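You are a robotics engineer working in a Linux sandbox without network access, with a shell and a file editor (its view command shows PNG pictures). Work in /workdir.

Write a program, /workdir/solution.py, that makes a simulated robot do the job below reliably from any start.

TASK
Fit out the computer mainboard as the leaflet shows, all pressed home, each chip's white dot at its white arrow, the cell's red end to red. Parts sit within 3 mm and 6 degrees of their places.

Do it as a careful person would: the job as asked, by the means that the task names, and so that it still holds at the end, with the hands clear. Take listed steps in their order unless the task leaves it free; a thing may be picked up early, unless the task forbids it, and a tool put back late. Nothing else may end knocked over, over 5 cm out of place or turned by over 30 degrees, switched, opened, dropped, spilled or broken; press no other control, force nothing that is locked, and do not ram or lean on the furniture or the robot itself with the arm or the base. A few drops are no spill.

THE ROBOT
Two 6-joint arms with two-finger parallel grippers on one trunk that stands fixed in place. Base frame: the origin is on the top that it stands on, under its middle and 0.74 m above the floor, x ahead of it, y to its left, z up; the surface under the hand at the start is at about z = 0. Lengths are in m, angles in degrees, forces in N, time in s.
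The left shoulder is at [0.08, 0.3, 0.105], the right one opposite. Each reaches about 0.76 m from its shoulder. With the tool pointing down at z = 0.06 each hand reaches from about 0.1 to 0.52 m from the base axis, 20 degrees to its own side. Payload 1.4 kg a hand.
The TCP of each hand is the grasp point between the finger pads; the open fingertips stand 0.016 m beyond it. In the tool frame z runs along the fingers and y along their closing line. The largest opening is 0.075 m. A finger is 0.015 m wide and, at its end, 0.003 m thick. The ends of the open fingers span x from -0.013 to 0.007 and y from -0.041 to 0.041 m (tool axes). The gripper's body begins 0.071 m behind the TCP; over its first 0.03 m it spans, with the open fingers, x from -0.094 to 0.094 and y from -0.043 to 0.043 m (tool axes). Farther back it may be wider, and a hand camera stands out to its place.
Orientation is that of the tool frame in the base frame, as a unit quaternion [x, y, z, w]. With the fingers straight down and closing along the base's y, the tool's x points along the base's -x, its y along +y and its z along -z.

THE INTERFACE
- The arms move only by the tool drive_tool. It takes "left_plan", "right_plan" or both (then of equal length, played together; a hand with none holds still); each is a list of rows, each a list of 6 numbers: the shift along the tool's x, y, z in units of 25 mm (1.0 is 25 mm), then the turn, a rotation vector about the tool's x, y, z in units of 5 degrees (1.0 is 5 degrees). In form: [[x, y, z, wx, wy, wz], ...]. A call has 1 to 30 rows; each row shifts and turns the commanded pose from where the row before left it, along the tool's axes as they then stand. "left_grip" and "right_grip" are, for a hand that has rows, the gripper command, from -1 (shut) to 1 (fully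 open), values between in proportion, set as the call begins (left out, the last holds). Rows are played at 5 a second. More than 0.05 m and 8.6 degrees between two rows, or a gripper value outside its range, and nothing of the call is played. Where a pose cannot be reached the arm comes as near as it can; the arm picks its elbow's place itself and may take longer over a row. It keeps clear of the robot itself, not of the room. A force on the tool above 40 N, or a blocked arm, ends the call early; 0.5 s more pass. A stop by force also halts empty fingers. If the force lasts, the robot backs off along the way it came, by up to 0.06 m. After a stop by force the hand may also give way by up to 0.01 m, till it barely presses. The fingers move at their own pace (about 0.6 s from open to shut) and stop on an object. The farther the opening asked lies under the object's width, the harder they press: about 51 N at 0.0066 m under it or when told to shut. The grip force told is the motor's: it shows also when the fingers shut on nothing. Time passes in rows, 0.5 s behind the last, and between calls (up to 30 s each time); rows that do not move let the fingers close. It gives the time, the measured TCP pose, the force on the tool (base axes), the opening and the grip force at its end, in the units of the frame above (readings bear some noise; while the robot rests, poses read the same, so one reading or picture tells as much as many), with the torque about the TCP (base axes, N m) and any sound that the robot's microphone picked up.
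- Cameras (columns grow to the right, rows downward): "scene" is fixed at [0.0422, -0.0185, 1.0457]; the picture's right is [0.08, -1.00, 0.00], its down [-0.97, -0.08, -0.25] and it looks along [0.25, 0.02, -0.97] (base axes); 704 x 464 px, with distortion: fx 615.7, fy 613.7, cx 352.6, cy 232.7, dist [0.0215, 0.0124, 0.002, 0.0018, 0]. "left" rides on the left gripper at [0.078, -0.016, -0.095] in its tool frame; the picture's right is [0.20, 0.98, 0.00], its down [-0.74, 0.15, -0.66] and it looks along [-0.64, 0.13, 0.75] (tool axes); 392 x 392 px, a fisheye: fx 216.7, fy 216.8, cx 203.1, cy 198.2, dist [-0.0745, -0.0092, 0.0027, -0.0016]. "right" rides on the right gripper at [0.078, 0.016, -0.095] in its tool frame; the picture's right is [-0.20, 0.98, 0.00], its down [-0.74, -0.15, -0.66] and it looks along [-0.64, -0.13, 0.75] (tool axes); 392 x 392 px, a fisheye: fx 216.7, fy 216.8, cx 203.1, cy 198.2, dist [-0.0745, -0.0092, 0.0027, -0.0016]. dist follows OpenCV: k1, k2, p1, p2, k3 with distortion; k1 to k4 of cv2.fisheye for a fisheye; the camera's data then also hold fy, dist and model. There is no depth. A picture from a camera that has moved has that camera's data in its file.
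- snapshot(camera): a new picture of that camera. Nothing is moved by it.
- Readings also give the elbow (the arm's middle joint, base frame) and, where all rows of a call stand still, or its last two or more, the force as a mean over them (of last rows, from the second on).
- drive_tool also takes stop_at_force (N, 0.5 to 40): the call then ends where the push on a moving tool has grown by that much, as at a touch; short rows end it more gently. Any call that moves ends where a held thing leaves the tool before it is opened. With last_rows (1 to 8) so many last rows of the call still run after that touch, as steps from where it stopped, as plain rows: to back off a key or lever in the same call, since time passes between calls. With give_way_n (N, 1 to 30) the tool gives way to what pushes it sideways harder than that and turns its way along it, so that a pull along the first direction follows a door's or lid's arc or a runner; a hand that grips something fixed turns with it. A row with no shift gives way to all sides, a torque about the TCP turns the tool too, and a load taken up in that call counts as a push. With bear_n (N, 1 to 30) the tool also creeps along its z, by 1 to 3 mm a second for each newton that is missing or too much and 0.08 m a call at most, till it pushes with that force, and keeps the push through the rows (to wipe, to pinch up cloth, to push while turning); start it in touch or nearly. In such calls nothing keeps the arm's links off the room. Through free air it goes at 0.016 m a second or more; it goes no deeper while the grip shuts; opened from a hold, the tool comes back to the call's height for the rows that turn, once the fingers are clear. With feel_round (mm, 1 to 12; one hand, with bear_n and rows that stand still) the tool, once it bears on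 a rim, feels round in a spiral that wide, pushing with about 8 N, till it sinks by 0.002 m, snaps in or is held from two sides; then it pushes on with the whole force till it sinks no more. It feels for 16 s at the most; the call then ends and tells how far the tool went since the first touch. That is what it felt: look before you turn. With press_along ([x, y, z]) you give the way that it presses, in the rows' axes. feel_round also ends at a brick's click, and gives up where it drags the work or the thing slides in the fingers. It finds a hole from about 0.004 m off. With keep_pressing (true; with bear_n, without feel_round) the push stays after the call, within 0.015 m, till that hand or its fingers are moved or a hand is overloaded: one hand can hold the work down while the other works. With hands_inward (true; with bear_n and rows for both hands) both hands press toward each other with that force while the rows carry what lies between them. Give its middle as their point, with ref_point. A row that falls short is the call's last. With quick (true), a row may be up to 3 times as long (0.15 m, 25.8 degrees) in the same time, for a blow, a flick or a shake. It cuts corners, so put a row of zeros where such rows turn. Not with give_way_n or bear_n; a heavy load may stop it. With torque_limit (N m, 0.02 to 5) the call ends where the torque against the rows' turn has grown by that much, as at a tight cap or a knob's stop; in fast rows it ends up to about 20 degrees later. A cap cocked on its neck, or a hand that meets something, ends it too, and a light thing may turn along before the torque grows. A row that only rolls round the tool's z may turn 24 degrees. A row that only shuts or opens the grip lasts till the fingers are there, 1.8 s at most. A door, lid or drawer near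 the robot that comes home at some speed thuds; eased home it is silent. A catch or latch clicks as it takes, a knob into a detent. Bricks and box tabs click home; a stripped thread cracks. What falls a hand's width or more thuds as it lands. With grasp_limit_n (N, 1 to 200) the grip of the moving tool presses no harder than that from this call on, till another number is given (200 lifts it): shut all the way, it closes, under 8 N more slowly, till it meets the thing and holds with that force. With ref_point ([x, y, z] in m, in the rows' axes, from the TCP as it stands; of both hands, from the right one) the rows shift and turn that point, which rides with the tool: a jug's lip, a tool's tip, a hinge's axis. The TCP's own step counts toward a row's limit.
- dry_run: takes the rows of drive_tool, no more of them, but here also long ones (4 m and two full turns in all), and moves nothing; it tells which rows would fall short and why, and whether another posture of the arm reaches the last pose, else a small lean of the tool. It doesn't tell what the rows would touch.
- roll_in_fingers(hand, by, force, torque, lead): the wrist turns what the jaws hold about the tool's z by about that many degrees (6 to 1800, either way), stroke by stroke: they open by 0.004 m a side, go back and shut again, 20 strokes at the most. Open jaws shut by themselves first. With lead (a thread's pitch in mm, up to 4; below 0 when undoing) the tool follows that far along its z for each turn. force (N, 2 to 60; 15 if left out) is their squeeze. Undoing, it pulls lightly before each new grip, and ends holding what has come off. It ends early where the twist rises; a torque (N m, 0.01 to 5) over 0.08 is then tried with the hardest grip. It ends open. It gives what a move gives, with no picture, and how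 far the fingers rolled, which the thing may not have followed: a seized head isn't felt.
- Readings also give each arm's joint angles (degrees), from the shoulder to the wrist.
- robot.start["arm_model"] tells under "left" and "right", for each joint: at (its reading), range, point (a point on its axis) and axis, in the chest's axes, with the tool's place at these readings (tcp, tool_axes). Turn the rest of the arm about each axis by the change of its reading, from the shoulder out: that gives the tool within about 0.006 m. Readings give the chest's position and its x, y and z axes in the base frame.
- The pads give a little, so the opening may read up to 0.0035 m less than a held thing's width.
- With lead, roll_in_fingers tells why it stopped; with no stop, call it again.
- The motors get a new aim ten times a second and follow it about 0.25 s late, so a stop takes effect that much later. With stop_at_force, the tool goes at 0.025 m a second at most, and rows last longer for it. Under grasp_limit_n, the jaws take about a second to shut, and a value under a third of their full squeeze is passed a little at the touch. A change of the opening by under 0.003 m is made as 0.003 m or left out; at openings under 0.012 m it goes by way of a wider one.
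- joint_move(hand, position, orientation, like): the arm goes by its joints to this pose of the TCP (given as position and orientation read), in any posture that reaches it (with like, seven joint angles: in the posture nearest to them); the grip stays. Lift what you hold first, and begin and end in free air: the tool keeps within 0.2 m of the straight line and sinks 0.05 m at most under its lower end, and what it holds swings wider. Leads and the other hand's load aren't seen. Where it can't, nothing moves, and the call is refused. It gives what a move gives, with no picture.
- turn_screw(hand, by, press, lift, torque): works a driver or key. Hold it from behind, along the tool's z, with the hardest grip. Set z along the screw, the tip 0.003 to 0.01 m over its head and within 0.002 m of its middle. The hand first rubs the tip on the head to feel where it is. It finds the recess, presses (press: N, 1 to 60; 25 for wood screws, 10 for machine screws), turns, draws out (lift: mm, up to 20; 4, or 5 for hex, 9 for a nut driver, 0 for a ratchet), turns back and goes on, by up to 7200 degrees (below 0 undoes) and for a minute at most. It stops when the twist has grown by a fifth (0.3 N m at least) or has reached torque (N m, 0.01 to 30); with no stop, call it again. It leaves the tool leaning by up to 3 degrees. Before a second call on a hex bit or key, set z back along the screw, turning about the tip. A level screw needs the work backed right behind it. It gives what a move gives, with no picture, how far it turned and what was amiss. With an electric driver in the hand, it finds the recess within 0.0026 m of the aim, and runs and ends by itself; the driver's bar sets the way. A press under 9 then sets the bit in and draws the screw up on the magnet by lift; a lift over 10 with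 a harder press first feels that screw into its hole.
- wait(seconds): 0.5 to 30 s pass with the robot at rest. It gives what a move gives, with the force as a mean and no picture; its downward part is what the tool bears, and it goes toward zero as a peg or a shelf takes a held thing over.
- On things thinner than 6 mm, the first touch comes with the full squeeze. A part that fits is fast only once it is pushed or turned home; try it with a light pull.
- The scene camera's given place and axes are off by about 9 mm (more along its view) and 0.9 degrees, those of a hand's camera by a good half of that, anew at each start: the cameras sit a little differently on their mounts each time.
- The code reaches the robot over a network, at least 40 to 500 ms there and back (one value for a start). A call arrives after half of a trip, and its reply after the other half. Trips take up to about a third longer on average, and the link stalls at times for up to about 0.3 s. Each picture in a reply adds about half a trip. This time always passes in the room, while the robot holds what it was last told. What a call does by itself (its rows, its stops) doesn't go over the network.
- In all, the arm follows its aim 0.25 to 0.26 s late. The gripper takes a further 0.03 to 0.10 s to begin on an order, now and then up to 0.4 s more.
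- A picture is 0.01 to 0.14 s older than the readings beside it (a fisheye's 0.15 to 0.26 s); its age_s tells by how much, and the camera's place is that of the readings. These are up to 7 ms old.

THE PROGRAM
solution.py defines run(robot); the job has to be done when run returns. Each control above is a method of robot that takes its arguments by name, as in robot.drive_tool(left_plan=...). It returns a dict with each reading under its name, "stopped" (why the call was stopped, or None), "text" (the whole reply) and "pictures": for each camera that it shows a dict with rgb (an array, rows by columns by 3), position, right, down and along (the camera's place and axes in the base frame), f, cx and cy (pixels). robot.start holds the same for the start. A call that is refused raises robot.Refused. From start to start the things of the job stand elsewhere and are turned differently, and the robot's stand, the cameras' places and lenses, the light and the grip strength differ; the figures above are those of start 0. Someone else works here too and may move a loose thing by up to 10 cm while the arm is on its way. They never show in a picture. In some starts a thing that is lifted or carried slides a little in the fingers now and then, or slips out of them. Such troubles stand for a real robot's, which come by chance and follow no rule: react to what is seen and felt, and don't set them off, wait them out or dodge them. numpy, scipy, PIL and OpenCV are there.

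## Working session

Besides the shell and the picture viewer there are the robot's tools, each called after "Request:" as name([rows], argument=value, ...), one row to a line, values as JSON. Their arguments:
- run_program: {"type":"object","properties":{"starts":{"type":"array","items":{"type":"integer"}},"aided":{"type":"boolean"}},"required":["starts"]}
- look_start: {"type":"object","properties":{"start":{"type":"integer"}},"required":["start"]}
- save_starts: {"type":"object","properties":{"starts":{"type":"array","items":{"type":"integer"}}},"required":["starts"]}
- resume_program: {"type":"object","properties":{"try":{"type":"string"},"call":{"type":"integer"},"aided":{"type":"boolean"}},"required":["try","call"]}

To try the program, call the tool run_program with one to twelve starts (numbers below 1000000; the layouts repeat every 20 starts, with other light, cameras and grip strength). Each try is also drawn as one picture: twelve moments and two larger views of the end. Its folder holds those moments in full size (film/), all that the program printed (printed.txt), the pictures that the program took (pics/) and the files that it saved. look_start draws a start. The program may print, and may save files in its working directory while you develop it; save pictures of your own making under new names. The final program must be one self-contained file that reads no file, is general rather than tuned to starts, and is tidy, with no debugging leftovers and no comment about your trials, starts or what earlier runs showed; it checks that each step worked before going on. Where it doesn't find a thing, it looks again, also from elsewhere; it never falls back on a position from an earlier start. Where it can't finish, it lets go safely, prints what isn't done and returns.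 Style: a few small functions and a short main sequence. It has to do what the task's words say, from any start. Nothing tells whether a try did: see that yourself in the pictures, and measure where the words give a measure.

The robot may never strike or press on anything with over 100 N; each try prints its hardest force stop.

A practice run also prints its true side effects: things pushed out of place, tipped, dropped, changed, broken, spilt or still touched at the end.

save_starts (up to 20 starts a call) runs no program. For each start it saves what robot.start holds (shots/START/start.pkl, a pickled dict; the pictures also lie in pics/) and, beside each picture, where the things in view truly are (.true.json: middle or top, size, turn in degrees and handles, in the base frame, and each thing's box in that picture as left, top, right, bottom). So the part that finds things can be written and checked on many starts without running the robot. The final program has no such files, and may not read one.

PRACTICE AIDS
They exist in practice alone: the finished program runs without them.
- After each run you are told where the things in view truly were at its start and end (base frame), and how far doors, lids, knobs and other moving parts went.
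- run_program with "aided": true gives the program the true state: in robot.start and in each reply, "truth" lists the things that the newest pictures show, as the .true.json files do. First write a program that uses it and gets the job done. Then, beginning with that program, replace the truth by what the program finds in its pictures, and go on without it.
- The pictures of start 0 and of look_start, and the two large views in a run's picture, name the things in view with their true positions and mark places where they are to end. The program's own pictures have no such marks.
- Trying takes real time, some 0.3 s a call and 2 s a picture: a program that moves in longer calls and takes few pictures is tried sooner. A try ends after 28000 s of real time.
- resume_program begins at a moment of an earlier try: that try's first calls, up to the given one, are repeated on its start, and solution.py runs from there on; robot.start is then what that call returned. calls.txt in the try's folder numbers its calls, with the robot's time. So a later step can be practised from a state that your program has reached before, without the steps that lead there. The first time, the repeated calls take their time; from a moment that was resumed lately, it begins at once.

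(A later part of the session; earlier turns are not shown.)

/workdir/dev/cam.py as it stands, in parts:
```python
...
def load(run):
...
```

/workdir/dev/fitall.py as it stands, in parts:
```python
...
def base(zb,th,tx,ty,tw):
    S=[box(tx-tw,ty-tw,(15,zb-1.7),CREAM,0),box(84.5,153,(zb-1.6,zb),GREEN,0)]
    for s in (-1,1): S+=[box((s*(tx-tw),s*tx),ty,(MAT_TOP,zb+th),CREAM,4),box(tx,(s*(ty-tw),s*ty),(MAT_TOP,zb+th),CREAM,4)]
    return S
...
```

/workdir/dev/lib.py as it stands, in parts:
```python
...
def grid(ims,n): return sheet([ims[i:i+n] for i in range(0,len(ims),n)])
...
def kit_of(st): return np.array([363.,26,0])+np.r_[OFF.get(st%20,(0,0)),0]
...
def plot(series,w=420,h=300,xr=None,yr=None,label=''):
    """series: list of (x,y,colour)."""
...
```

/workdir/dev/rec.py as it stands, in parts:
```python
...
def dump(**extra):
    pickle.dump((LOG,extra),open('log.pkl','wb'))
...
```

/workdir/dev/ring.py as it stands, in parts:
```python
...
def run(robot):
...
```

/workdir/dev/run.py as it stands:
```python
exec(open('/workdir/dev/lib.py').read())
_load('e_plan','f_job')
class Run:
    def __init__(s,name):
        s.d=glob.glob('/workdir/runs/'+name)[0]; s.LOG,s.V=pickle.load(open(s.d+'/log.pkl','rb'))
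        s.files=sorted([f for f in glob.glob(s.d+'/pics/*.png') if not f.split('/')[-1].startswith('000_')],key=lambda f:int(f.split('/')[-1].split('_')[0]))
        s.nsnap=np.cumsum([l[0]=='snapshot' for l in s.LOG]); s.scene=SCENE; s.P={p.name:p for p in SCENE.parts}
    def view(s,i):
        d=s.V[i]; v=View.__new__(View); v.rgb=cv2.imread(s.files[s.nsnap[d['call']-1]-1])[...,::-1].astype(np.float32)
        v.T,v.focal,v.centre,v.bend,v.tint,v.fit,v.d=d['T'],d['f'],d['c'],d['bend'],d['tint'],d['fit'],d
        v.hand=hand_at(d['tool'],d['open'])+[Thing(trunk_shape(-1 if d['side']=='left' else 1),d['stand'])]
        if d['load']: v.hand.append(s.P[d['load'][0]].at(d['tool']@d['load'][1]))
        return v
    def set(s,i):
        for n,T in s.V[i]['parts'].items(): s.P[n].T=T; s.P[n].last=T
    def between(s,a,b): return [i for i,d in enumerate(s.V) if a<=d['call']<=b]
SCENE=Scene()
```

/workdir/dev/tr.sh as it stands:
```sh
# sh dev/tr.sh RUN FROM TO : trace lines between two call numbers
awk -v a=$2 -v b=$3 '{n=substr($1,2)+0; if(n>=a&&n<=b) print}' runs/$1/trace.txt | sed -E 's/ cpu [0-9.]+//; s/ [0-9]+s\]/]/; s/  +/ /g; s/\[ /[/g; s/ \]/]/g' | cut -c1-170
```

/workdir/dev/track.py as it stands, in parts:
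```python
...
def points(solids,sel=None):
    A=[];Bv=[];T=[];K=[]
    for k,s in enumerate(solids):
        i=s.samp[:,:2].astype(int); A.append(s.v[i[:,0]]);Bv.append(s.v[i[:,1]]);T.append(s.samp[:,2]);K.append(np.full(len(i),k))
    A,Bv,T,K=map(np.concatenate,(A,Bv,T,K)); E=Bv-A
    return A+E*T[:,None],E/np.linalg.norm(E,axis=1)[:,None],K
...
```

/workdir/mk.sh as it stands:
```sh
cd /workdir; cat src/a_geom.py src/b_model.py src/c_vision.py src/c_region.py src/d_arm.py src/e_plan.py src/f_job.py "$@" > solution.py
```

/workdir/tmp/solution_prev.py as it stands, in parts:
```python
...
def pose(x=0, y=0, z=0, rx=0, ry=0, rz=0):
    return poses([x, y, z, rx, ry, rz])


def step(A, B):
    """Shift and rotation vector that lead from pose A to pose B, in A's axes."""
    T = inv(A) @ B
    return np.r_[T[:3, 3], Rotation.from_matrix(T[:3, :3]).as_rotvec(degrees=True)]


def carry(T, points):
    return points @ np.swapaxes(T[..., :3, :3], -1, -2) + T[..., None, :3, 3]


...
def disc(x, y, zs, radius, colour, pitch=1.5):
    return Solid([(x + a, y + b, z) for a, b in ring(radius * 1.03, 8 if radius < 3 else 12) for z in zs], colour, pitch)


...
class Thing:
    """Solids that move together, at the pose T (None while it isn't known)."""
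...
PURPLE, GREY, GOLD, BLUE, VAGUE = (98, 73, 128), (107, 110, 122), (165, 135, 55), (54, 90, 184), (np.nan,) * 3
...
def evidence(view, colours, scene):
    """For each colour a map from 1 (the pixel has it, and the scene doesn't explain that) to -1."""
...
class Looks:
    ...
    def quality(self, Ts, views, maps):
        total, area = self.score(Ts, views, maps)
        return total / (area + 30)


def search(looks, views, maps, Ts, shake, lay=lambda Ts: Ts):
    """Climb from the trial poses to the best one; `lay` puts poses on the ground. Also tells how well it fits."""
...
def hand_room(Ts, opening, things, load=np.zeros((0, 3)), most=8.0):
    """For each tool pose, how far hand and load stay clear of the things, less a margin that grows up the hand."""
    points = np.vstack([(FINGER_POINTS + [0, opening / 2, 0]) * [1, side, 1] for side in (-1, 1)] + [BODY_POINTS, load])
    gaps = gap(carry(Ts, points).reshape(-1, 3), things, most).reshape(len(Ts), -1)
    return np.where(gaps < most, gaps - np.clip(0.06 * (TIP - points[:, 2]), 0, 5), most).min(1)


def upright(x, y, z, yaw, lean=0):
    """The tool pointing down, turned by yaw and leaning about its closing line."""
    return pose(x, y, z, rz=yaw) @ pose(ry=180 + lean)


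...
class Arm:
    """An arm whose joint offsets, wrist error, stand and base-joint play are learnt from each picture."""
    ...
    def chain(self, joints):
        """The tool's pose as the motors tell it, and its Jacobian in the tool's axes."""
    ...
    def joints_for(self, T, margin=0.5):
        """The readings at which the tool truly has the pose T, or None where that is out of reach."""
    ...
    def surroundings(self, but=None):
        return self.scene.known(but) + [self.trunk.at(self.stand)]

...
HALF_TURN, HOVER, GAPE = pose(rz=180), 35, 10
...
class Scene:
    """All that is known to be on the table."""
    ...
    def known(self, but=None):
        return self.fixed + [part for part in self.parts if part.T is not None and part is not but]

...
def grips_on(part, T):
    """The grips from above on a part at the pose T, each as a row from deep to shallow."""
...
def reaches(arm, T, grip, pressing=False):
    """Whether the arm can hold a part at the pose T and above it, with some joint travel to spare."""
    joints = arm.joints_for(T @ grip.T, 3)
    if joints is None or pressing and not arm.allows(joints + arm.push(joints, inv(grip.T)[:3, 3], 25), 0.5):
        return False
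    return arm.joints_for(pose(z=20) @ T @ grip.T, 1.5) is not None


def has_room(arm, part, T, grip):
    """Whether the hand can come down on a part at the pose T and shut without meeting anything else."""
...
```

```bash
cd /workdir && sh dev/tr.sh 008_start4 240 266; echo; sh dev/tr.sh 008_start4 340 390 | grep -v "look "; echo;  sh dev/tr.sh 008_start9 97 128;  sh dev/tr.sh 008_start4 139 154
```

```text
[240] look 62 l [-3. -1. 77.] corr [0.7 0.1 0.1 0. -0.1 -0.1] fit 0.82 
[240] quality sound chip [-0.08]
[240] ===== right port chip
[240] PLAN right port chip left from (-110.0 232.3 28.8 yaw 180 tilt 0) to (-48.0 30.0 37.0 yaw -0 tilt 0) w 16 slant 0/0 yaw -90 tip -3.6
[242] look 63 l [-107. 232. 79.] corr [0.6 -0.3 0.3 -0.1 -0.1 -0.] fit 0.68 
[242] recheck [-0.12 -0.05 -0. -0. -0. 0.05] 1.00/36 q [0.38]
[244] look 64 l [-109. 233. 61.] corr [0.1 -0. -0.1 0.1 -0. -0.] fit 0.67 
[244] recheck [-0.02 -0.1 0. 0. -0. 0.04] 0.89/31 q [0.62]
[245] settle n=1 [-0.48 0.33 0.37 0.22 0.22 0.35] lag [-0.07 -0.18 0.96 -1.02 -0.14 0.05]
[246] settle n=1 [0.01 -0.03 -0.23 0.23 0.06 0.35] lag [-0.27 -0.17 0.95 -1.06 -0.36 -0.51]
[248] picked o 14.8
[251] look 65 l [-47. 32. 69.] corr [-0.2 -0.5 0.4 -0.1 -0.1 0.] fit 0.84 
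[251] in hand [-0.08 -0.01 -0.05 -0. -0.18 -0.02] ['1.00/25', '1.00/25'] o 14.8
[252] settle n=1 [-0.49 0.63 0.21 -0.51 0. -0.31] lag [0.64 0.74 0.32 -0.88 0.56 0.49]
[253] look 66 l [-48. 31. 57.] corr [0.4 0.2 -0.2 0.1 0.1 0.1] fit 0.84 
[253] in hand [-0.03 -0.01 -0.01 -0. -0.04 0.01] ['1.00/19', '1.00/19'] o 14.8
[259] settle n=6 [-0.27 0.05 0.27 0.08 0.01 -0.07] lag [0.08 -0.37 0.61 -0.65 0.28 0.17]
[260] press [0.46 -0.12 2.87 -0.08 -0.32 -0.2] F [-0.5 -0.4 1.1] o 14.8
[261] press [-0.38 -0.29 -0.05 -0.41 0.17 -0.07] F [0.5 -1.4 9.6] o 14.8
[262] press [-0.71 -0.59 -1.46 -0.49 0.25 -0.03] F [1.3 -2. 16.8] o 14.8
[263] press [-1.11 -0.64 -2.36 -0.41 0.5 -0.04] F [-0.2 -0.5 24.5] o 14.8
[264] press [-0.11 0.49 1.86 -0.33 0.26 -0.07] F [-1.3 0. -0.8] o 14.8
[266] look 67 l [-48. 31. 64.] corr [-0.2 -0.6 -0.2 -0.1 -0. -0.1] fit 0.83 
[266] in hand [-0.03 0.02 -0.02 0. -0.01 0.02] ['0.95/18', '1.00/19'] o 14.8

[340] press [1.18 -1.07 4.42 -0.3 -0.51 0.01] F [0.5 -1.2 0.5] o 14.8
[341] press [-0.08 -2.06 1.67 -0.55 -0.11 0.16] F [-1.4 1. 7.2] o 14.8
[342] press [-1.27 -3.02 -0.37 -0.95 0.3 0.03] F [0.8 0.1 16.1] o 14.8
[343] press [-1.53 -2.97 -1.58 -1.03 0.38 -0.03] F [-1.2 2. 23.2] o 14.8
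[344] press [-0.08 -1.56 2.66 -0.87 0.22 -0.04] F [1.4 -2. 1.1] o 14.8
[347] in hand [0.16 0.01 -0.34 0. -2.71 -0.03] ['0.83/24', '1.00/33'] o 14.8
[352] settle n=4 [-0.27 -0.69 -0.64 -0.07 0.14 -0.15] lag [0.37 -0.28 0.78 -1.13 -0.43 0.4]
[356] settle n=4 [1.93 -0.2 2.54 -0.07 -0.34 0.06] lag [0.23 0.64 2.03 -1.78 -0.03 0.18]
[358] TROUBLE it does not snap in
[358] ===== right port chip
[364] lying right port chip (-83.5 229.0 19.4 yaw -2 tilt 167) q 0.74
[364] dot right port chip -19.0
[364] inspect True 0.90/43 (-83.1 230.9 18.6 yaw -2 tilt 167)
[364] PLAN right port chip left from (-82.2 230.9 14.8 yaw -2 tilt 167) to (37.8 189.1 20.4 yaw 73 tilt 114) w 52 slant 23/30 yaw 73 tip -2.2
[366] dot right port chip 9.2
[366] recheck [-0.23 -0.19 0.55 0.18 0.02 0.2] 1.00/16 q [0.56]
[368] dot right port chip 5.6
[368] recheck [-0.23 0. 0.56 0.28 0.06 -0.02] 1.00/16 q [0.57]
[369] settle n=1 [-0.18 0.57 -0.79 -0.13 0.42 0.01] lag [0.56 -0.28 1.02 -1.14 -0.11 0.38]
[370] settle n=1 [-0.8 0.06 0.02 -0.02 0.06 -0.01] lag [0.56 -0.16 0.83 -1.11 -0.09 0.4]
[372] picked o 50.7
[374] in hand [-0. 0. 0. 0. -0. 0.] ['0.00/0', '0.00/0'] o 50.7
[378] settle n=3 [-0.1 0.25 -1.21 0.1 -0.05 -0.08] lag [0.41 -0.62 0.65 -0.64 0.35 0.63]
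[382] settle n=4 [-0.06 0.19 0.89 -0.01 -0.2 0.17] lag [0.39 0.13 0.6 -1.01 0.07 0.31]
[384] ===== right port chip
[390] lying right port chip (40.1 192.1 18.4 yaw 71 tilt 177) q 0.77
[390] dot right port chip -7.2
[390] inspect True 1.00/47 (38.5 192.6 18.5 yaw -108 tilt 177)
[390] TROUBLE no way to take hold of it
[390] ===== right port chip
[390] TROUBLE no way to take hold of it
[390] ===== right port chip
[390] TROUBLE no way to take hold of it
[390] ===== left port chip
[390] PLAN left port chip left from (100.0 320.3 28.8 yaw -0 tilt 0) to (-48.0 108.0 37.0 yaw -0 tilt 0) w 16 slant 0/0 yaw -90 tip -3.6

[97] look 22 l [48. 30. 77.] corr [0.3 -0.5 0.1 0.1 -0.1 0.1] fit 0.79 
[97] quality video chip [0.58]
[97] ===== clock crystal
[97] PLAN clock crystal left from (-110.0 320.3 28.8 yaw -0 tilt 0) to (48.0 -30.0 37.0 yaw -0 tilt 0) w 12 slant 8/8 yaw -90 tip -3.6
[99] look 23 l [-106. 323. 77.] corr [0.7 0.9 -0.1 -0.1 -0.1 -0.2] fit 0.74 
[99] dot clock crystal 16.6
[99] recheck [0.08 0.53 -0. -0. 0. -0.] 0.64/16 q [0.34]
[101] look 24 l [-109. 324. 60.] corr [-0.5 0.4 -0.1 -0.1 -0. 0.2] fit 0.75 
[101] dot clock crystal 22.9
[101] recheck [0.03 -0.05 0. -0. -0. 0.03] 0.83/20 q [0.37]
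[102] settle n=1 [-1.1 0.28 -0.05 0.03 0.2 0.06] lag [-0.15 0.01 0.53 -0.55 -0.25 0.08]
[105] settle n=3 [0.62 -0.17 -0.32 -0.14 -0.13 0.05] lag [-0.04 -0.53 0.55 0.02 -0.16 -0.08]
[107] picked o 10.9
[110] look 25 l [48. -29. 61.] corr [-0.2 -0.1 -0.3 0.1 0.2 0.1] fit 0.80 
[110] in hand [0.1 -0.03 0.06 0. -0.1 -0.] ['0.68/21', '0.72/21'] o 10.9
[112] settle n=2 [-0.16 0.06 -1.23 0.15 0.08 0.13] lag [0.21 -1.18 1.01 -0.58 0.46 0.32]
[113] look 26 l [47. -28. 56.] corr [-0.7 -0.2 0.3 0. -0. -0.] fit 0.80 
[113] in hand [0.03 0. 0.02 -0. -0.02 0.] ['0.68/21', '0.68/21'] o 10.9
[122] settle n=9 [-0.69 0.39 0.31 0.1 0.14 0.04] lag [-0.11 -0.02 -0.43 0.35 -0.13 -0.21]
[123] press [0.84 -0.75 4.33 -0.14 -0.27 0.11] F [0.2 -1.4 1.6] o 10.9
[124] press [-0.84 0.53 0.31 0.19 0.52 -0.32] F [-0.8 0.5 8.3] o 10.9
[125] press [-1.37 0.56 -1.56 0.26 0.78 -0.18] F [-0.7 0.2 16.6] o 10.9
[126] press [-2.2 1.96 -3.77 0.82 1.02 -0.27] F [-2.2 1.4 24.] o 10.9
[127] press [-0.28 0.77 0.74 0.35 0.35 -0.4] F [-4.4 3.2 -0.5] o 10.9
[139] press [-0.2 0.7 0.03 0.38 -0.3 0.36] F [-0.1 0. 0.9] o 14.8
[142] look 32 l [-1. 117. 76.] corr [0.2 0. -0.2 -0.1 -0.1 0.] fit 0.82 
[142] quality system chip [-0.18]
[143] TROUBLE it is not in its place
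[143] ===== system chip
[145] look 33 l [11. 113. 120.] corr [0.3 0.4 0.1 -0. -0.2 0.] fit 0.75 
[145] lying system chip (-1.7 115.7 36.1 yaw 177 tilt 1) q 0.42
[147] look 34 l [-1. 105. 103.] corr [-0.1 0.2 0.3 0.1 0.1 0.] fit 0.77 
[149] look 35 l [8. 110. 105.] corr [-0.2 -0.4 -0.2 0.2 -0. -0.1] fit 0.74 
[151] look 36 l [9. 123. 102.] corr [-0. 0.1 -0.2 -0. -0. -0.] fit 0.81 
[151] lying system chip (-1.1 115.5 35.9 yaw 178 tilt 0) q 0.39
[151] inspect True 0.61/102 (-0.3 116.1 33.6 yaw -1 tilt 0)
[151] PLAN system chip left from (-0.2 116.1 37.5 yaw -1 tilt 0) to (0.0 116.0 37.0 yaw -0 tilt 0) w 16 slant 0/0 yaw 90 tip -3.6
[153] look 37 l [-0. 119. 84.] corr [0.7 1.2 0.4 0.1 -0.1 0.3] fit 0.79 
[153] recheck [0.16 -0.02 -0.03 -0.01 0. 0.16] 0.49/26 q [-0.09]
[153] picked o 44.6
[154] TROUBLE it no longer lies where it was seen
[154] ===== system chip
```

```bash
cd /workdir && sh dev/tr.sh 008_start2 2049 2061 | head -30; sh dev/tr.sh 008_start0 1861 1870; cat > /tmp/a.py <<'E'
exec(open('/workdir/dev/run.py').read())
r=Run('008_start2'); ims=[]; P=np.array([32.7,-384.7,16]); last=None
for i,d in enumerate(r.V):
    if d['side']!='right' or d['call']>2062: continue
    if norm(d['tool'][:2,3]-P[:2])<130:
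        v=r.view(i); r.set(i); h=r.P['heat sink']; T=r.V[13]['parts']['heat sink']
        q=h.looks.quality(np.array([T]),[v],[evidence(v,h.looks.colours,r.scene.known(h))])[0]
        print('%d:%.1f'%(d['call'],q),end=' ')
E
python /tmp/a.py | fold -w 200
```

```text
[2049] look 730 r [56. -117. 80.] corr [0.2 -0. 0.1 0. -0.1 0.1] fit 0.74 
[2049] quality modulator [0.37]
[2049] ===== heat sink
[2051] look 731 r [41. -388. 82.] corr [-0.3 0.2 0.3 -0. 0. -0.2] fit 0.76 
[2053] look 732 r [42. -389. 82.] corr [0.2 0.3 -0. 0. -0. 0.] fit 0.76 
[2055] kit (-1.9 -31.5 0.0 yaw 0 tilt 0) 0.39
[2055] look 733 r [41. -376. 80.] corr [-0.2 0.7 -0.3 -0.2 0. 0.] fit 0.46 
[2055] lying heat sink (35.1 -433.2 28.9 yaw -127 tilt 97) q 0.50
[2055] inspect False 0.23/25 
[2057] look 734 r [47. -385. 119.] corr [-0.1 -0.6 0.4 0.2 -0.2 0.1] fit 0.69 
[2057] lying heat sink (59.1 -464.6 9.6 yaw 1 tilt 4) q 0.65
[2059] look 735 r [60. -434. 68.] corr [-0.2 -1.7 0.9 0.1 -0. -0.1] fit 1.00 
[2061] look 736 r [54. -432. 67.] corr [-0.3 1.4 -0.9 0. 0.1 0.1] fit 1.00 
[2061] lying heat sink (65.0 -466.2 10.0 yaw 11 tilt 11) q 0.55
[2061] inspect True 0.94/707 (61.5 -466.5 6.4 yaw 4 tilt 1)
[2061] TROUBLE no way to take hold of it
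[2061] ===== heat sink
[2061] TROUBLE no way to take hold of it
[2061] ===== heat sink
[2061] TROUBLE no way to take hold of it
[2061] ===== heat sink
[2061] TROUBLE no way to take hold of it
[2061] ===== heat sink
[2061] TROUBLE no way to take hold of it
[2061] ===== memory module 1
[1861] look 692 r [59. -117. 83.] corr [0.5 -0.7 0.5 -0.1 -0.1 -0.1] fit 0.76 
[1861] quality modulator [0.41]
[1861] ===== heat sink
[1863] look 693 r [-159. -264. 81.] corr [-0.1 1. 0.2 0.2 -0.1 0.2] fit 0.73 
[1865] look 694 r [-145. -248. 76.] corr [0.5 0.5 -0. 0.1 -0.1 -0.1] fit 0.64 
[1867] look 695 r [-169. -246. 80.] corr [-0.3 -0.9 0. -0.1 -0.2 0.1] fit 0.67 
[1867] lying heat sink (-166.4 -256.1 16.1 yaw 131 tilt 14) q 0.73
[1867] inspect True 0.94/1171 (-168.0 -257.5 15.8 yaw 131 tilt 14)
[1867] PLAN heat sink right from (-169.8 -258.9 24.5 yaw 131 tilt 14) to (48.0 30.0 51.0 yaw -0 tilt 0) w 52 slant 21/16 yaw -0 tip -7.4
[1868] TEXT right hand out of reach, approached as far as the arm can: row 12 (row 12: the arm would meet the robot's body; short by 0.003 m and 5.0 degrees)
[1868] picked o 62.1
[1869] TROUBLE the right arm was stopped (None)
[1869] ===== heat sink
[1869] PLAN heat sink right from (-169.8 -258.9 24.5 yaw 131 tilt 14) to (48.0 30.0 51.0 yaw -0 tilt 0) w 52 slant 21/16 yaw -0 tip -7.4
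[1870] TEXT right hand out of reach, approached as far as the arm can: row 3 (row 3: the arm would meet the robot's body; short by 0.004 m and 2.0 degrees)
[1870] picked o 62.1
23:0.2 25:0.5 27:0.8 454:0.5 458:0.7 518:0.5 522:0.7 570:0.1 576:-0.1 582:0.6 586:0.7 640:0.6 644:0.7 704:0.6 708:0.7 762:0.5 768:0.0 778:0.7 814:0.5 820:-0.2 830:0.7 878:0.5 884:-0.1 894:0.7 936:0.6 
942:-0.0 944:0.3 952:0.7 1000:0.6 1006:-0.0 1016:0.7 1058:0.5 1074:0.7 1122:0.5 1132:0.1 1134:0.3 1138:0.7 1186:0.6 1196:-0.1 1198:0.3 1202:0.7 1244:0.5 1254:0.7 1290:0.5 1300:-0.1 1306:0.7 1352:0.6 1
358:-0.2 1364:0.7 1404:0.6 1410:-0.1 1416:0.7 1474:0.6 1480:-0.1 1486:0.7 1538:0.5 1550:-0.0 1552:0.1 1556:0.7 1610:0.5 1622:-0.1 1628:0.7 1664:0.7 1666:0.7 1767:0.7 1775:0.0 1777:0.6 1779:0.6 1813:0.
5 1815:0.0 1817:-0.3 1819:0.6 1821:0.4 1917:0.6 1924:0.5 1926:-0.0 1928:-0.2 1930:0.5 1932:0.5 1935:0.1 1937:0.5 1939:0.1 1941:-0.3 1943:0.5 1945:0.5 1948:0.0 1950:0.5 1952:0.1 1954:-0.5 1956:0.3 1958
:0.4 2051:-0.9 2053:-0.9 2055:-0.9 2057:-0.9 2059:-0.9 2061:-0.9 
```

```bash
cd /workdir && cat > dev/probe2.py <<'E'


import pickle
def run(robot):
    scene = Scene(); out=[]; rng = np.random.default_rng(1)
    for side,n in (('right',130),('left',40)):
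        arm = Arm(robot, side, scene); scene.arms=[arm]; T0=arm.chain(arm.joints)[0]; base=arm.points[0]
        def mk(p):
            r,a,z,yaw,lean=p
            return upright(base[0]+r*np.cos(np.radians(a)),base[1]+r*np.sin(np.radians(a)),z,a+yaw,lean)
        lo,hi=np.array([90,-85,15,-118,-45]),np.array([250,85,110,118,45])
        for k in range(n):
            Ts=[];js=[]
            while not Ts:
                p=rng.uniform(lo,hi); j=arm.joints_for(mk(p),1)
                if j is not None: Ts=[mk(p)];js=[j]
            v=rng.normal(size=5)
            for _ in range(200):
                v=0.7*v+0.7*rng.normal(size=5); q=np.clip(p+v*[10,1,6,3,2.5],lo,hi); j=arm.joints_for(mk(q),1)
                if j is not None: p=q; Ts.append(mk(p)); js.append(j)
                if len(Ts)==28: break
            mid=pose(z=max(0,150-Ts[0][2,3]))@pose(*(Ts[0][:3,3]-base)*[1,1,0]/norm((Ts[0][:3,3]-base)[:2])*(280-norm((Ts[0][:3,3]-base)[:2])))@Ts[0]
            path=[T0,mid]+Ts
            rows=[(step(A,B)/[25,25,25,5,5,5]).round(6).tolist() for A,B in zip(path,path[1:])]
            try: r=robot.dry_run(**{side+'_plan':rows}); out.append((side,Ts,js,r['text'],{k:v for k,v in r.items() if k not in('pictures','text')}))
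            except robot.Refused as e: out.append((side,Ts,js,'REFUSED '+str(e),None))
    pickle.dump(out,open('probe.pkl','wb'))
E
sh mk.sh dev/probe2.py
```

```text
(no output)
```

Request:
run_program(starts=[0], aided=true)

```text
start 0: the program ran to its end; ended at 27 s after 170 calls; force stops 0; side effects: none; picture: runs/011_start0/film.png
truly, at the start (base frame, m): processor chip middle [0.393, 0.258, 0.024], turned -90.0 degrees; video chip middle [0.323, 0.346, 0.024], turned -90.0 degrees; clock crystal middle [0.253, 0.346, 0.024], turned -90.0 degrees; red-spot program chip middle [0.323, 0.258, 0.024], turned -90.0 degrees; blue-spot program chip middle [0.393, 0.346, 0.024], turned -90.0 degrees; sound chip middle [0.463, 0.258, 0.024], turned -90.0 degrees; port chip middle [0.463, 0.346, 0.024], turned -90.0 degrees; port chip middle [0.253, 0.258, 0.024], turned 90.0 degrees; clock cell middle [0.477, -0.209, 0.027], turned -90.0 degrees; ceramic fuse middle [0.482, -0.294, 0.026], turned -90.0 degrees; modulator can middle [0.394, -0.345, 0.021], turned -175.0 degrees; memory module middle [0.243, -0.229, 0.024], turned -90.0 degrees; memory module middle [0.282, -0.229, 0.024], turned -90.0 degrees; memory module middle [0.321, -0.229, 0.024], turned -90.0 degrees; memory module middle [0.36, -0.229, 0.024], turned -90.0 degrees; heat sink middle [0.195, -0.231, 0.016], turned -139.0 degrees
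truly, at the end (base frame, m): processor chip middle [0.393, 0.258, 0.024], turned -90.0 degrees; video chip middle [0.323, 0.346, 0.024], turned -90.0 degrees; clock crystal middle [0.253, 0.346, 0.024], turned -90.0 degrees; red-spot program chip middle [0.323, 0.258, 0.024], turned -90.0 degrees; blue-spot program chip middle [0.393, 0.346, 0.024], turned -90.0 degrees; sound chip middle [0.463, 0.258, 0.024], turned -90.0 degrees; port chip middle [0.463, 0.346, 0.024], turned -90.0 degrees; port chip middle [0.253, 0.258, 0.024], turned 90.0 degrees; clock cell middle [0.477, -0.209, 0.027], turned -90.0 degrees; ceramic fuse middle [0.482, -0.294, 0.026], turned -90.0 degrees; modulator can middle [0.394, -0.345, 0.021], turned -175.0 degrees; memory module middle [0.243, -0.229, 0.024], turned -90.0 degrees; memory module middle [0.282, -0.229, 0.024], turned -90.0 degrees; memory module middle [0.321, -0.229, 0.024], turned -90.0 degrees; memory module middle [0.36, -0.229, 0.024], turned -90.0 degrees; heat sink middle [0.195, -0.231, 0.016], turned -139.0 degrees
```

```bash
cd /workdir && python - <<'E'
import pickle
o=pickle.load(open('runs/011_start0/probe.pkl','rb'))
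print(len(o),o[0][4].keys() if o[0][4] else None)
for x in o[:7]: print(x[3][:700]); print()
E
```

```text
170 dict_keys(['stopped', 'right hand would fall short', 'truth'])
right hand would fall short: row 1, 2, 3, 4, 5, 6, 7, 8, 9, 10, 11, 12, 13, 14, 15, 16, 17, 18, 19, 20, 21, 22, 23, 24, 25, 26, 27, 28, 29 (row 1: joint 4 at its end (1 is at the shoulder); short by 0.195 m and 91.0 degrees; another posture of the arm reaches the last pose)

right hand would fall short: row 1, 7, 8, 9, 10, 11, 12, 13, 14, 15, 16, 17, 18, 19, 20, 21, 22, 23, 24, 25, 26, 27, 28, 29 (row 1: joint 4 at its end (1 is at the shoulder); short by 0.069 m and 9.0 degrees; no clear posture reaches the last pose from here)

right hand would fall short: row 2, 3, 4, 5, 6, 7, 8, 9, 10, 11, 12, 13, 14, 15, 16, 17, 18, 19, 20, 21, 22, 23, 24, 25, 26, 27, 28, 29 (row 2: the arm would meet the robot's body; short by 0.037 m and 0.0 degrees; no clear posture reaches the last pose from here)

right hand would fall short: row 1, 2, 27, 28 (row 1: joint 4 at its end (1 is at the shoulder); short by 0.134 m and 56.0 degrees; another posture of the arm reaches the last pose)

right hand would fall short: row 1, 2, 10, 11, 12, 13, 14, 15, 16, 17, 18, 19, 20, 21, 22, 23, 24, 25, 26, 27, 28, 29 (row 1: joint 4 at its end (1 is at the shoulder); short by 0.207 m and 28.0 degrees; no clear posture reaches the last pose from here)

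right hand would fall short: row 1, 2, 15, 16, 17, 18, 19, 20, 21 (row 1: joint 4 at its end (1 is at the shoulder); short by 0.232 m and 72.0 degrees; another posture of the arm reaches the last pose)

right hand would fall short: row 22, 23, 24, 25, 26, 27, 28, 29 (row 22: the arm would meet the robot's body; short by 0.011 m and 2.0 degrees; no clear posture reaches the last pose from here; it does with the tool turned by [13.0, 27.0, -4.0] degrees about the base axes)
```

```bash
cd /workdir && cat > /tmp/a.py <<'E'
exec(open('/workdir/dev/run.py').read())
import re
class R: pass
robot=R(); robot.start=pickle.load(open('/workdir/shots/0/start.pkl','rb'))
A={s:Arm(robot,s,SCENE) for s in ('left','right')}
print(A['right'].points,A['right'].axes,A['right'].limits,A['right'].tool[:3,3])
o=pickle.load(open('/workdir/runs/011_start0/probe.pkl','rb')); X=[]
for side,Ts,js,text,_ in o:
    m=re.search(r'short: row ([\d, ]+)',text); bad={int(a)-2 for a in m.group(1).split(',') if a.strip()} if m else set()
    first=min([b for b in bad if b>0],default=99)
    for i,(T,j) in enumerate(zip(Ts,js)):
        if i==0: continue
        if i not in bad: X.append((side,T,j,0))
        elif i-1 not in bad or i+1 not in bad and i+1<len(Ts): X.append((side,T,j,1))
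        else: X.append((side,T,j,2))
print(np.bincount([x[3] for x in X]))
pickle.dump(X,open('/workdir/tmp/guard.pkl','wb'))
ims=[]
def loc(x):
    b=A[x[0]].points[0]; return carry(inv(x[1]),np.array([[b[0],b[1],z] for z in (40,100,140)]))
cl=np.array([hand_room(x[1][None],75,[Thing([disc(60,300*A[x[0]].sign,(0,145),46,VAGUE,0)],pose())],most=120.)[0] for x in X]); lab=np.array([x[3] for x in X]); J=np.array([x[2] for x in X]); Z=np.array([x[1][2,3] for x in X])
rad=np.array([norm((x[1][:3,3]-A[x[0]].points[0])[:2]) for x in X])
for name,a,b in (('clear/z',cl,Z),('clear/j3',cl,J[:,2]),('clear/j6',cl,J[:,5]),('j3/j4',J[:,2],J[:,3]),('rad/j6',rad,J[:,5]),('j3/j2',J[:,2],J[:,1])):
    ims.append(plot([(a[lab==k],b[lab==k],c) for k,c in ((2,(200,200,255)),(0,(0,150,0)),(1,(0,0,255)))],430,400,label=name))
cv2.imwrite('/workdir/tmp/a.png',grid(ims,3))
E
python /tmp/a.py | sed -E 's/ +/ /g' | tr '\n' ' ' | cut -c1-1200
```

```text
[[ 60. -300.1 64.2]  [ 80. -299.9 105.1]  [ 198.3 -299.1 341.2]  [ 450. -297.4 357.3]  [ 486.9 -297.2 281.9]  [ 446.2 -297.2 248. ]] [[ 0. 0. 1. ]  [-0.01 1. 0. ]  [-0.01 1. 0. ]  [-0.01 1. 0. ]  [-1. -0.01 0.03]  [-0.03 0. -1. ]] [[-148. 173.]  [ -88. 118.]  [ 2. 175.]  [ -88. 88.]  [ 2. 178.]  [-118. 118.]] [ 397.7 -296.6 118.6] [3035 149 1406] 
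```

View /workdir/tmp/a.png

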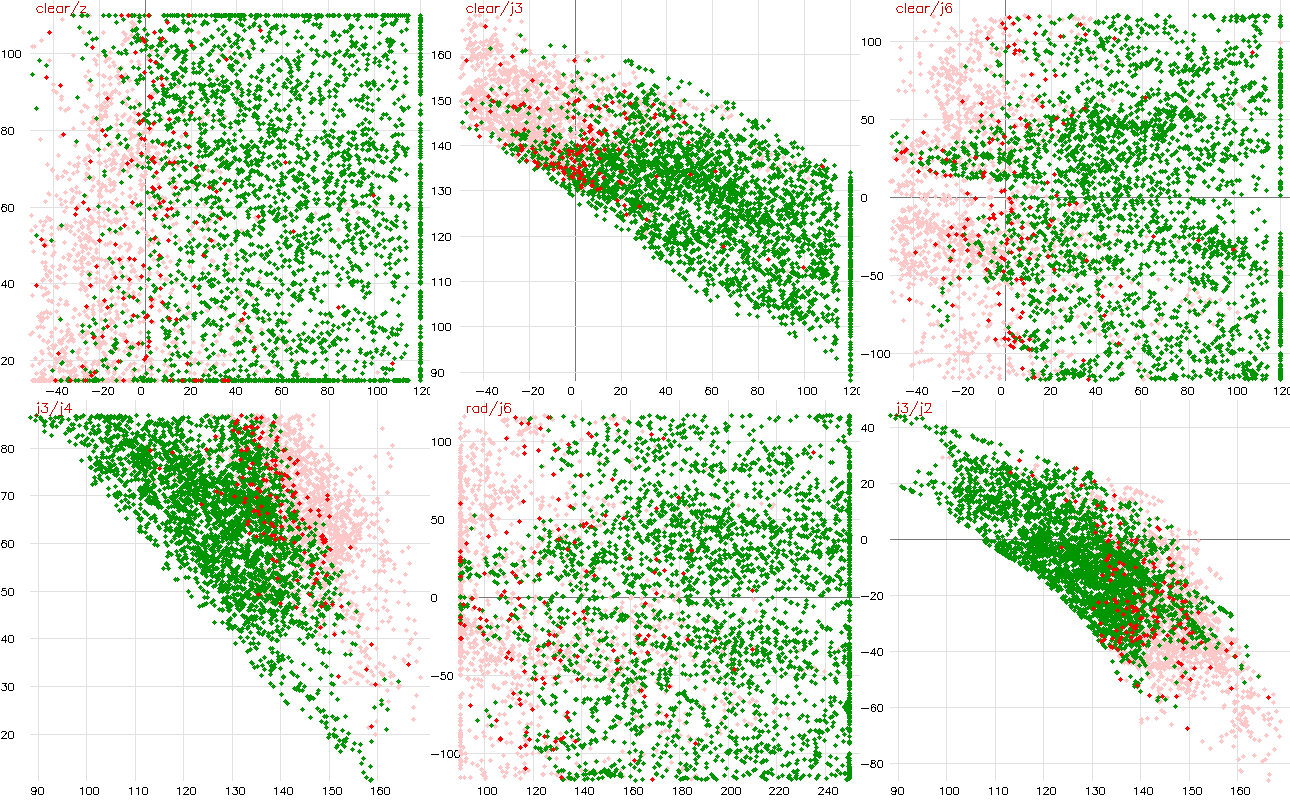

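```bash
cd /workdir && cat dev/tplan.py | head -40; cat > /tmp/a.py <<'E'
exec(open('/workdir/dev/run.py').read())
class R: pass
robot=R(); robot.start=pickle.load(open('/workdir/shots/2/start.pkl','rb'))
r=Run('008_start2'); r.set(737); sc=r.scene
sc.arms=[Arm(robot,s,sc) for s in ('left','right')]
for a in sc.arms: a.stand=pose(*-kit_of(2))
h=r.P['heat sink']; print(h.T); arm=sc.arms[1]
for row in grips_on(h,h.T):
    g=row[0]; H=h.T@g.T; j=arm.joints_for(H,3)
    if j is not None: print('w%.0f'%g.width,H[:3,2],'j',j.round(),reaches(arm,h.T,g),has_room(arm,h,h.T,g),has_room(arm,h,h.T,row[-1]),'%.1f'%hand_room(H[None],g.width+GAPE,arm.surroundings(h),most=30.)[0],[reaches(arm,m,g,True) and has_room(arm,h,m,g) for m in h.homes])
E
python /tmp/a.py | sed -E 's/ +/ /g' | cut -c1-200 | head -70
```

```text
exec(open('/workdir/dev/lib.py').read()); _load('e_plan')
class R: pass
def loose_pose(scene,part,st):
    n={'can':'modulator can','sink':'heat sink'}[part.kind]
    t=[t for t in truth(st) if t['name']==n][0]; c=np.array(t['centre'])*1000-kit_of(st)
    ground=skyline(scene.known(part)); best=None; sup=np.vstack([part.looks.points,part.corners])
    for a in range(0,360,10):
        T=pose(c[0],c[1],0,rz=t['yaw']+90)@poses([0,0,0,t['tilt']*np.cos(np.radians(a)),t['tilt']*np.sin(np.radians(a)),0])@pose(*-part.middle)
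        if t['tilt']>80 and a%180!=90: continue
        P=carry(T,sup); T[2,3]+=(ground(P)-P[:,2]).max(); z=carry(T,part.middle[None])[0,2]
        if best is None or abs(z-c[2])<best[0]: best=(abs(z-c[2]),T)
    return best[1]
scene=Scene()
for st in map(int,sys.argv[1:]):
    r=R(); r.start=pickle.load(open('/workdir/shots/%d/start.pkl'%st,'rb')); arms=[Arm(r,s,scene) for s in('left','right')]
    for a in arms: a.stand=pose(*-kit_of(st))
    for p in scene.parts: p.T=None
    for k,rests in RESTS.items():
        for p,T in zip([p for p in scene.parts if p.kind==k],rests): p.lay(T@HALF_TURN if p.name=='left port chip' else T)
    for p in scene.parts[-2:]: p.lay(loose_pose(scene,p,st))
    out=[]
    for p in scene.parts:
        s=p.name[:4]+p.name[-1]+':'
        for k in range(5):
            t=time.time()
            try: arm,g,T=plan(arms,p)
            except Trouble as e: s+='FAIL(%.0fs)'%(time.time()-t); break
            H=T@g.T; yaw=np.degrees(np.arctan2(-H[0,1],H[1,1])); home=any(T is h for h in p.homes)
            s+='%s%.0f/%.0f y%.0f w%.0f tip%.1f'%(arm.side[0],slant(p.T@g.T),slant(H),yaw,g.width,(g.T@[0,0,TIP,1])[2])+('' if home else ' ->(%.0f %.0f t%.0f) '%(T[0,3],T[1,3],np.degrees(np.arccos(np.clip(T[2,2],-1,1)))))+('[%.0fs]'%(time.time()-t) if time.time()-t>2 else '')
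            if not home:
                F=min(FACES,key=lambda F:-F[2,:3]@T[2,:3]); v=np.cross(F[2,:3],T[2,:3]); T=T@about(pose(*p.middle),np.r_[0,0,0,np.degrees(v)])
            p.lay(T)
            if home: break
        out.append(s)
    print(st,' | '.join(out))
[[ 1. -0.07 -0.02 61.33]
 [ 0.07 1. 0.01 -466.43]
 [ 0.02 -0.01 1. 15.34]
 [ 0. 0. 0. 1. ]]
w19 [ 0.05 -0.54 -0.84] j [ -17. 26. 110. 30. 120. -114.] True False False -0.1 [False, np.True_]
w19 [ 0.06 -0.65 -0.76] j [ -14. 27. 113. 23. 128. -114.] True False False -11.7 [False, np.False_]
w19 [ 0.07 -0.75 -0.66] j [ -12. 30. 117. 15. 136. -114.] True False False -11.7 [False, np.False_]
w19 [ 0.07 -0.75 -0.66] j [-21. 23. 109. 21. 133. 55.] True False False -11.3 [False, np.False_]
w19 [ 0.06 -0.65 -0.76] j [-24. 25. 103. 29. 125. 55.] True False False -11.7 [False, np.False_]
w19 [ 0.05 -0.54 -0.84] j [-27. 27. 97. 37. 117. 55.] True False False -0.1 [False, np.True_]
w19 [ 0.05 -0.42 -0.91] j [-30. 30. 90. 44. 110. 54.] True False False -13.3 [False, np.True_]
w19 [ 0.04 -0.28 -0.96] j [-33. 34. 83. 52. 103. 52.] True False False -28.7 [False, np.True_]
w19 [ 0.03 -0.15 -0.99] j [-35. 39. 74. 60. 96. 50.] True False False -42.8 [False, np.True_]
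w19 [ 0.02 -0.01 -1. ] j [-38. 45. 65. 69. 90. 48.] True False False -47.5 [False, np.True_]
w19 [ 0.01 0.13 -0.99] j [-40. 53. 53. 79. 84. 46.] True False False -47.5 [False, False]
w57 [ 0.75 0.05 -0.65] j [-44. 19. 120. 3. 56. -36.] True False False -27.5 [np.False_, False]
w57 [ 0.66 0.04 -0.75] j [-41. 21. 113. 15. 63. -37.] True False False -25.1 [np.True_, False]
w57 [ 0.55 0.03 -0.84] j [-39. 24. 104. 26. 69. -38.] True False False -22.4 [np.True_, False]
w57 [ 0.42 0.02 -0.91] j [-36. 28. 95. 36. 75. -38.] True False False -20.9 [np.True_, False]
w57 [ 0.29 0.01 -0.96] j [-34. 34. 86. 47. 80. -37.] True False False -19.7 [np.True_, False]
w57 [ 0.16 -0. -0.99] j [-32. 40. 75. 57. 85. -36.] True False False -18.5 [np.True_, False]
w57 [ 0.02 -0.01 -1. ] j [-30. 48. 62. 69. 90. -34.] True False False -17.8 [np.True_, False]
w57 [-0.12 -0.02 -0.99] j [-29. 58. 45. 82. 94. -32.] False False False -17.0 [False, False]
w52 [ 0.75 0.05 -0.65] j [-44. 17. 119. 5. 56. -36.] True False False -27.4 [np.False_, False]
w52 [ 0.66 0.04 -0.75] j [-41. 20. 112. 17. 63. -37.] True False False -25.0 [np.True_, False]
w52 [ 0.55 0.03 -0.84] j [-39. 23. 103. 28. 69. -38.] True False False -22.3 [np.True_, False]
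w52 [ 0.42 0.02 -0.91] j [-36. 27. 94. 38. 75. -38.] True False False -20.8 [np.True_, False]
w52 [ 0.29 0.01 -0.96] j [-34. 33. 84. 49. 80. -37.] True False False -19.6 [np.True_, False]
w52 [ 0.16 -0. -0.99] j [-32. 40. 73. 59. 85. -36.] True False False -18.2 [np.True_, False]
w52 [ 0.02 -0.01 -1. ] j [-30. 48. 60. 71. 90. -34.] True False False -17.3 [False, False]
w52 [-0.12 -0.02 -0.99] j [-29. 58. 43. 85. 94. -32.] False False False -16.3 [False, False]
```

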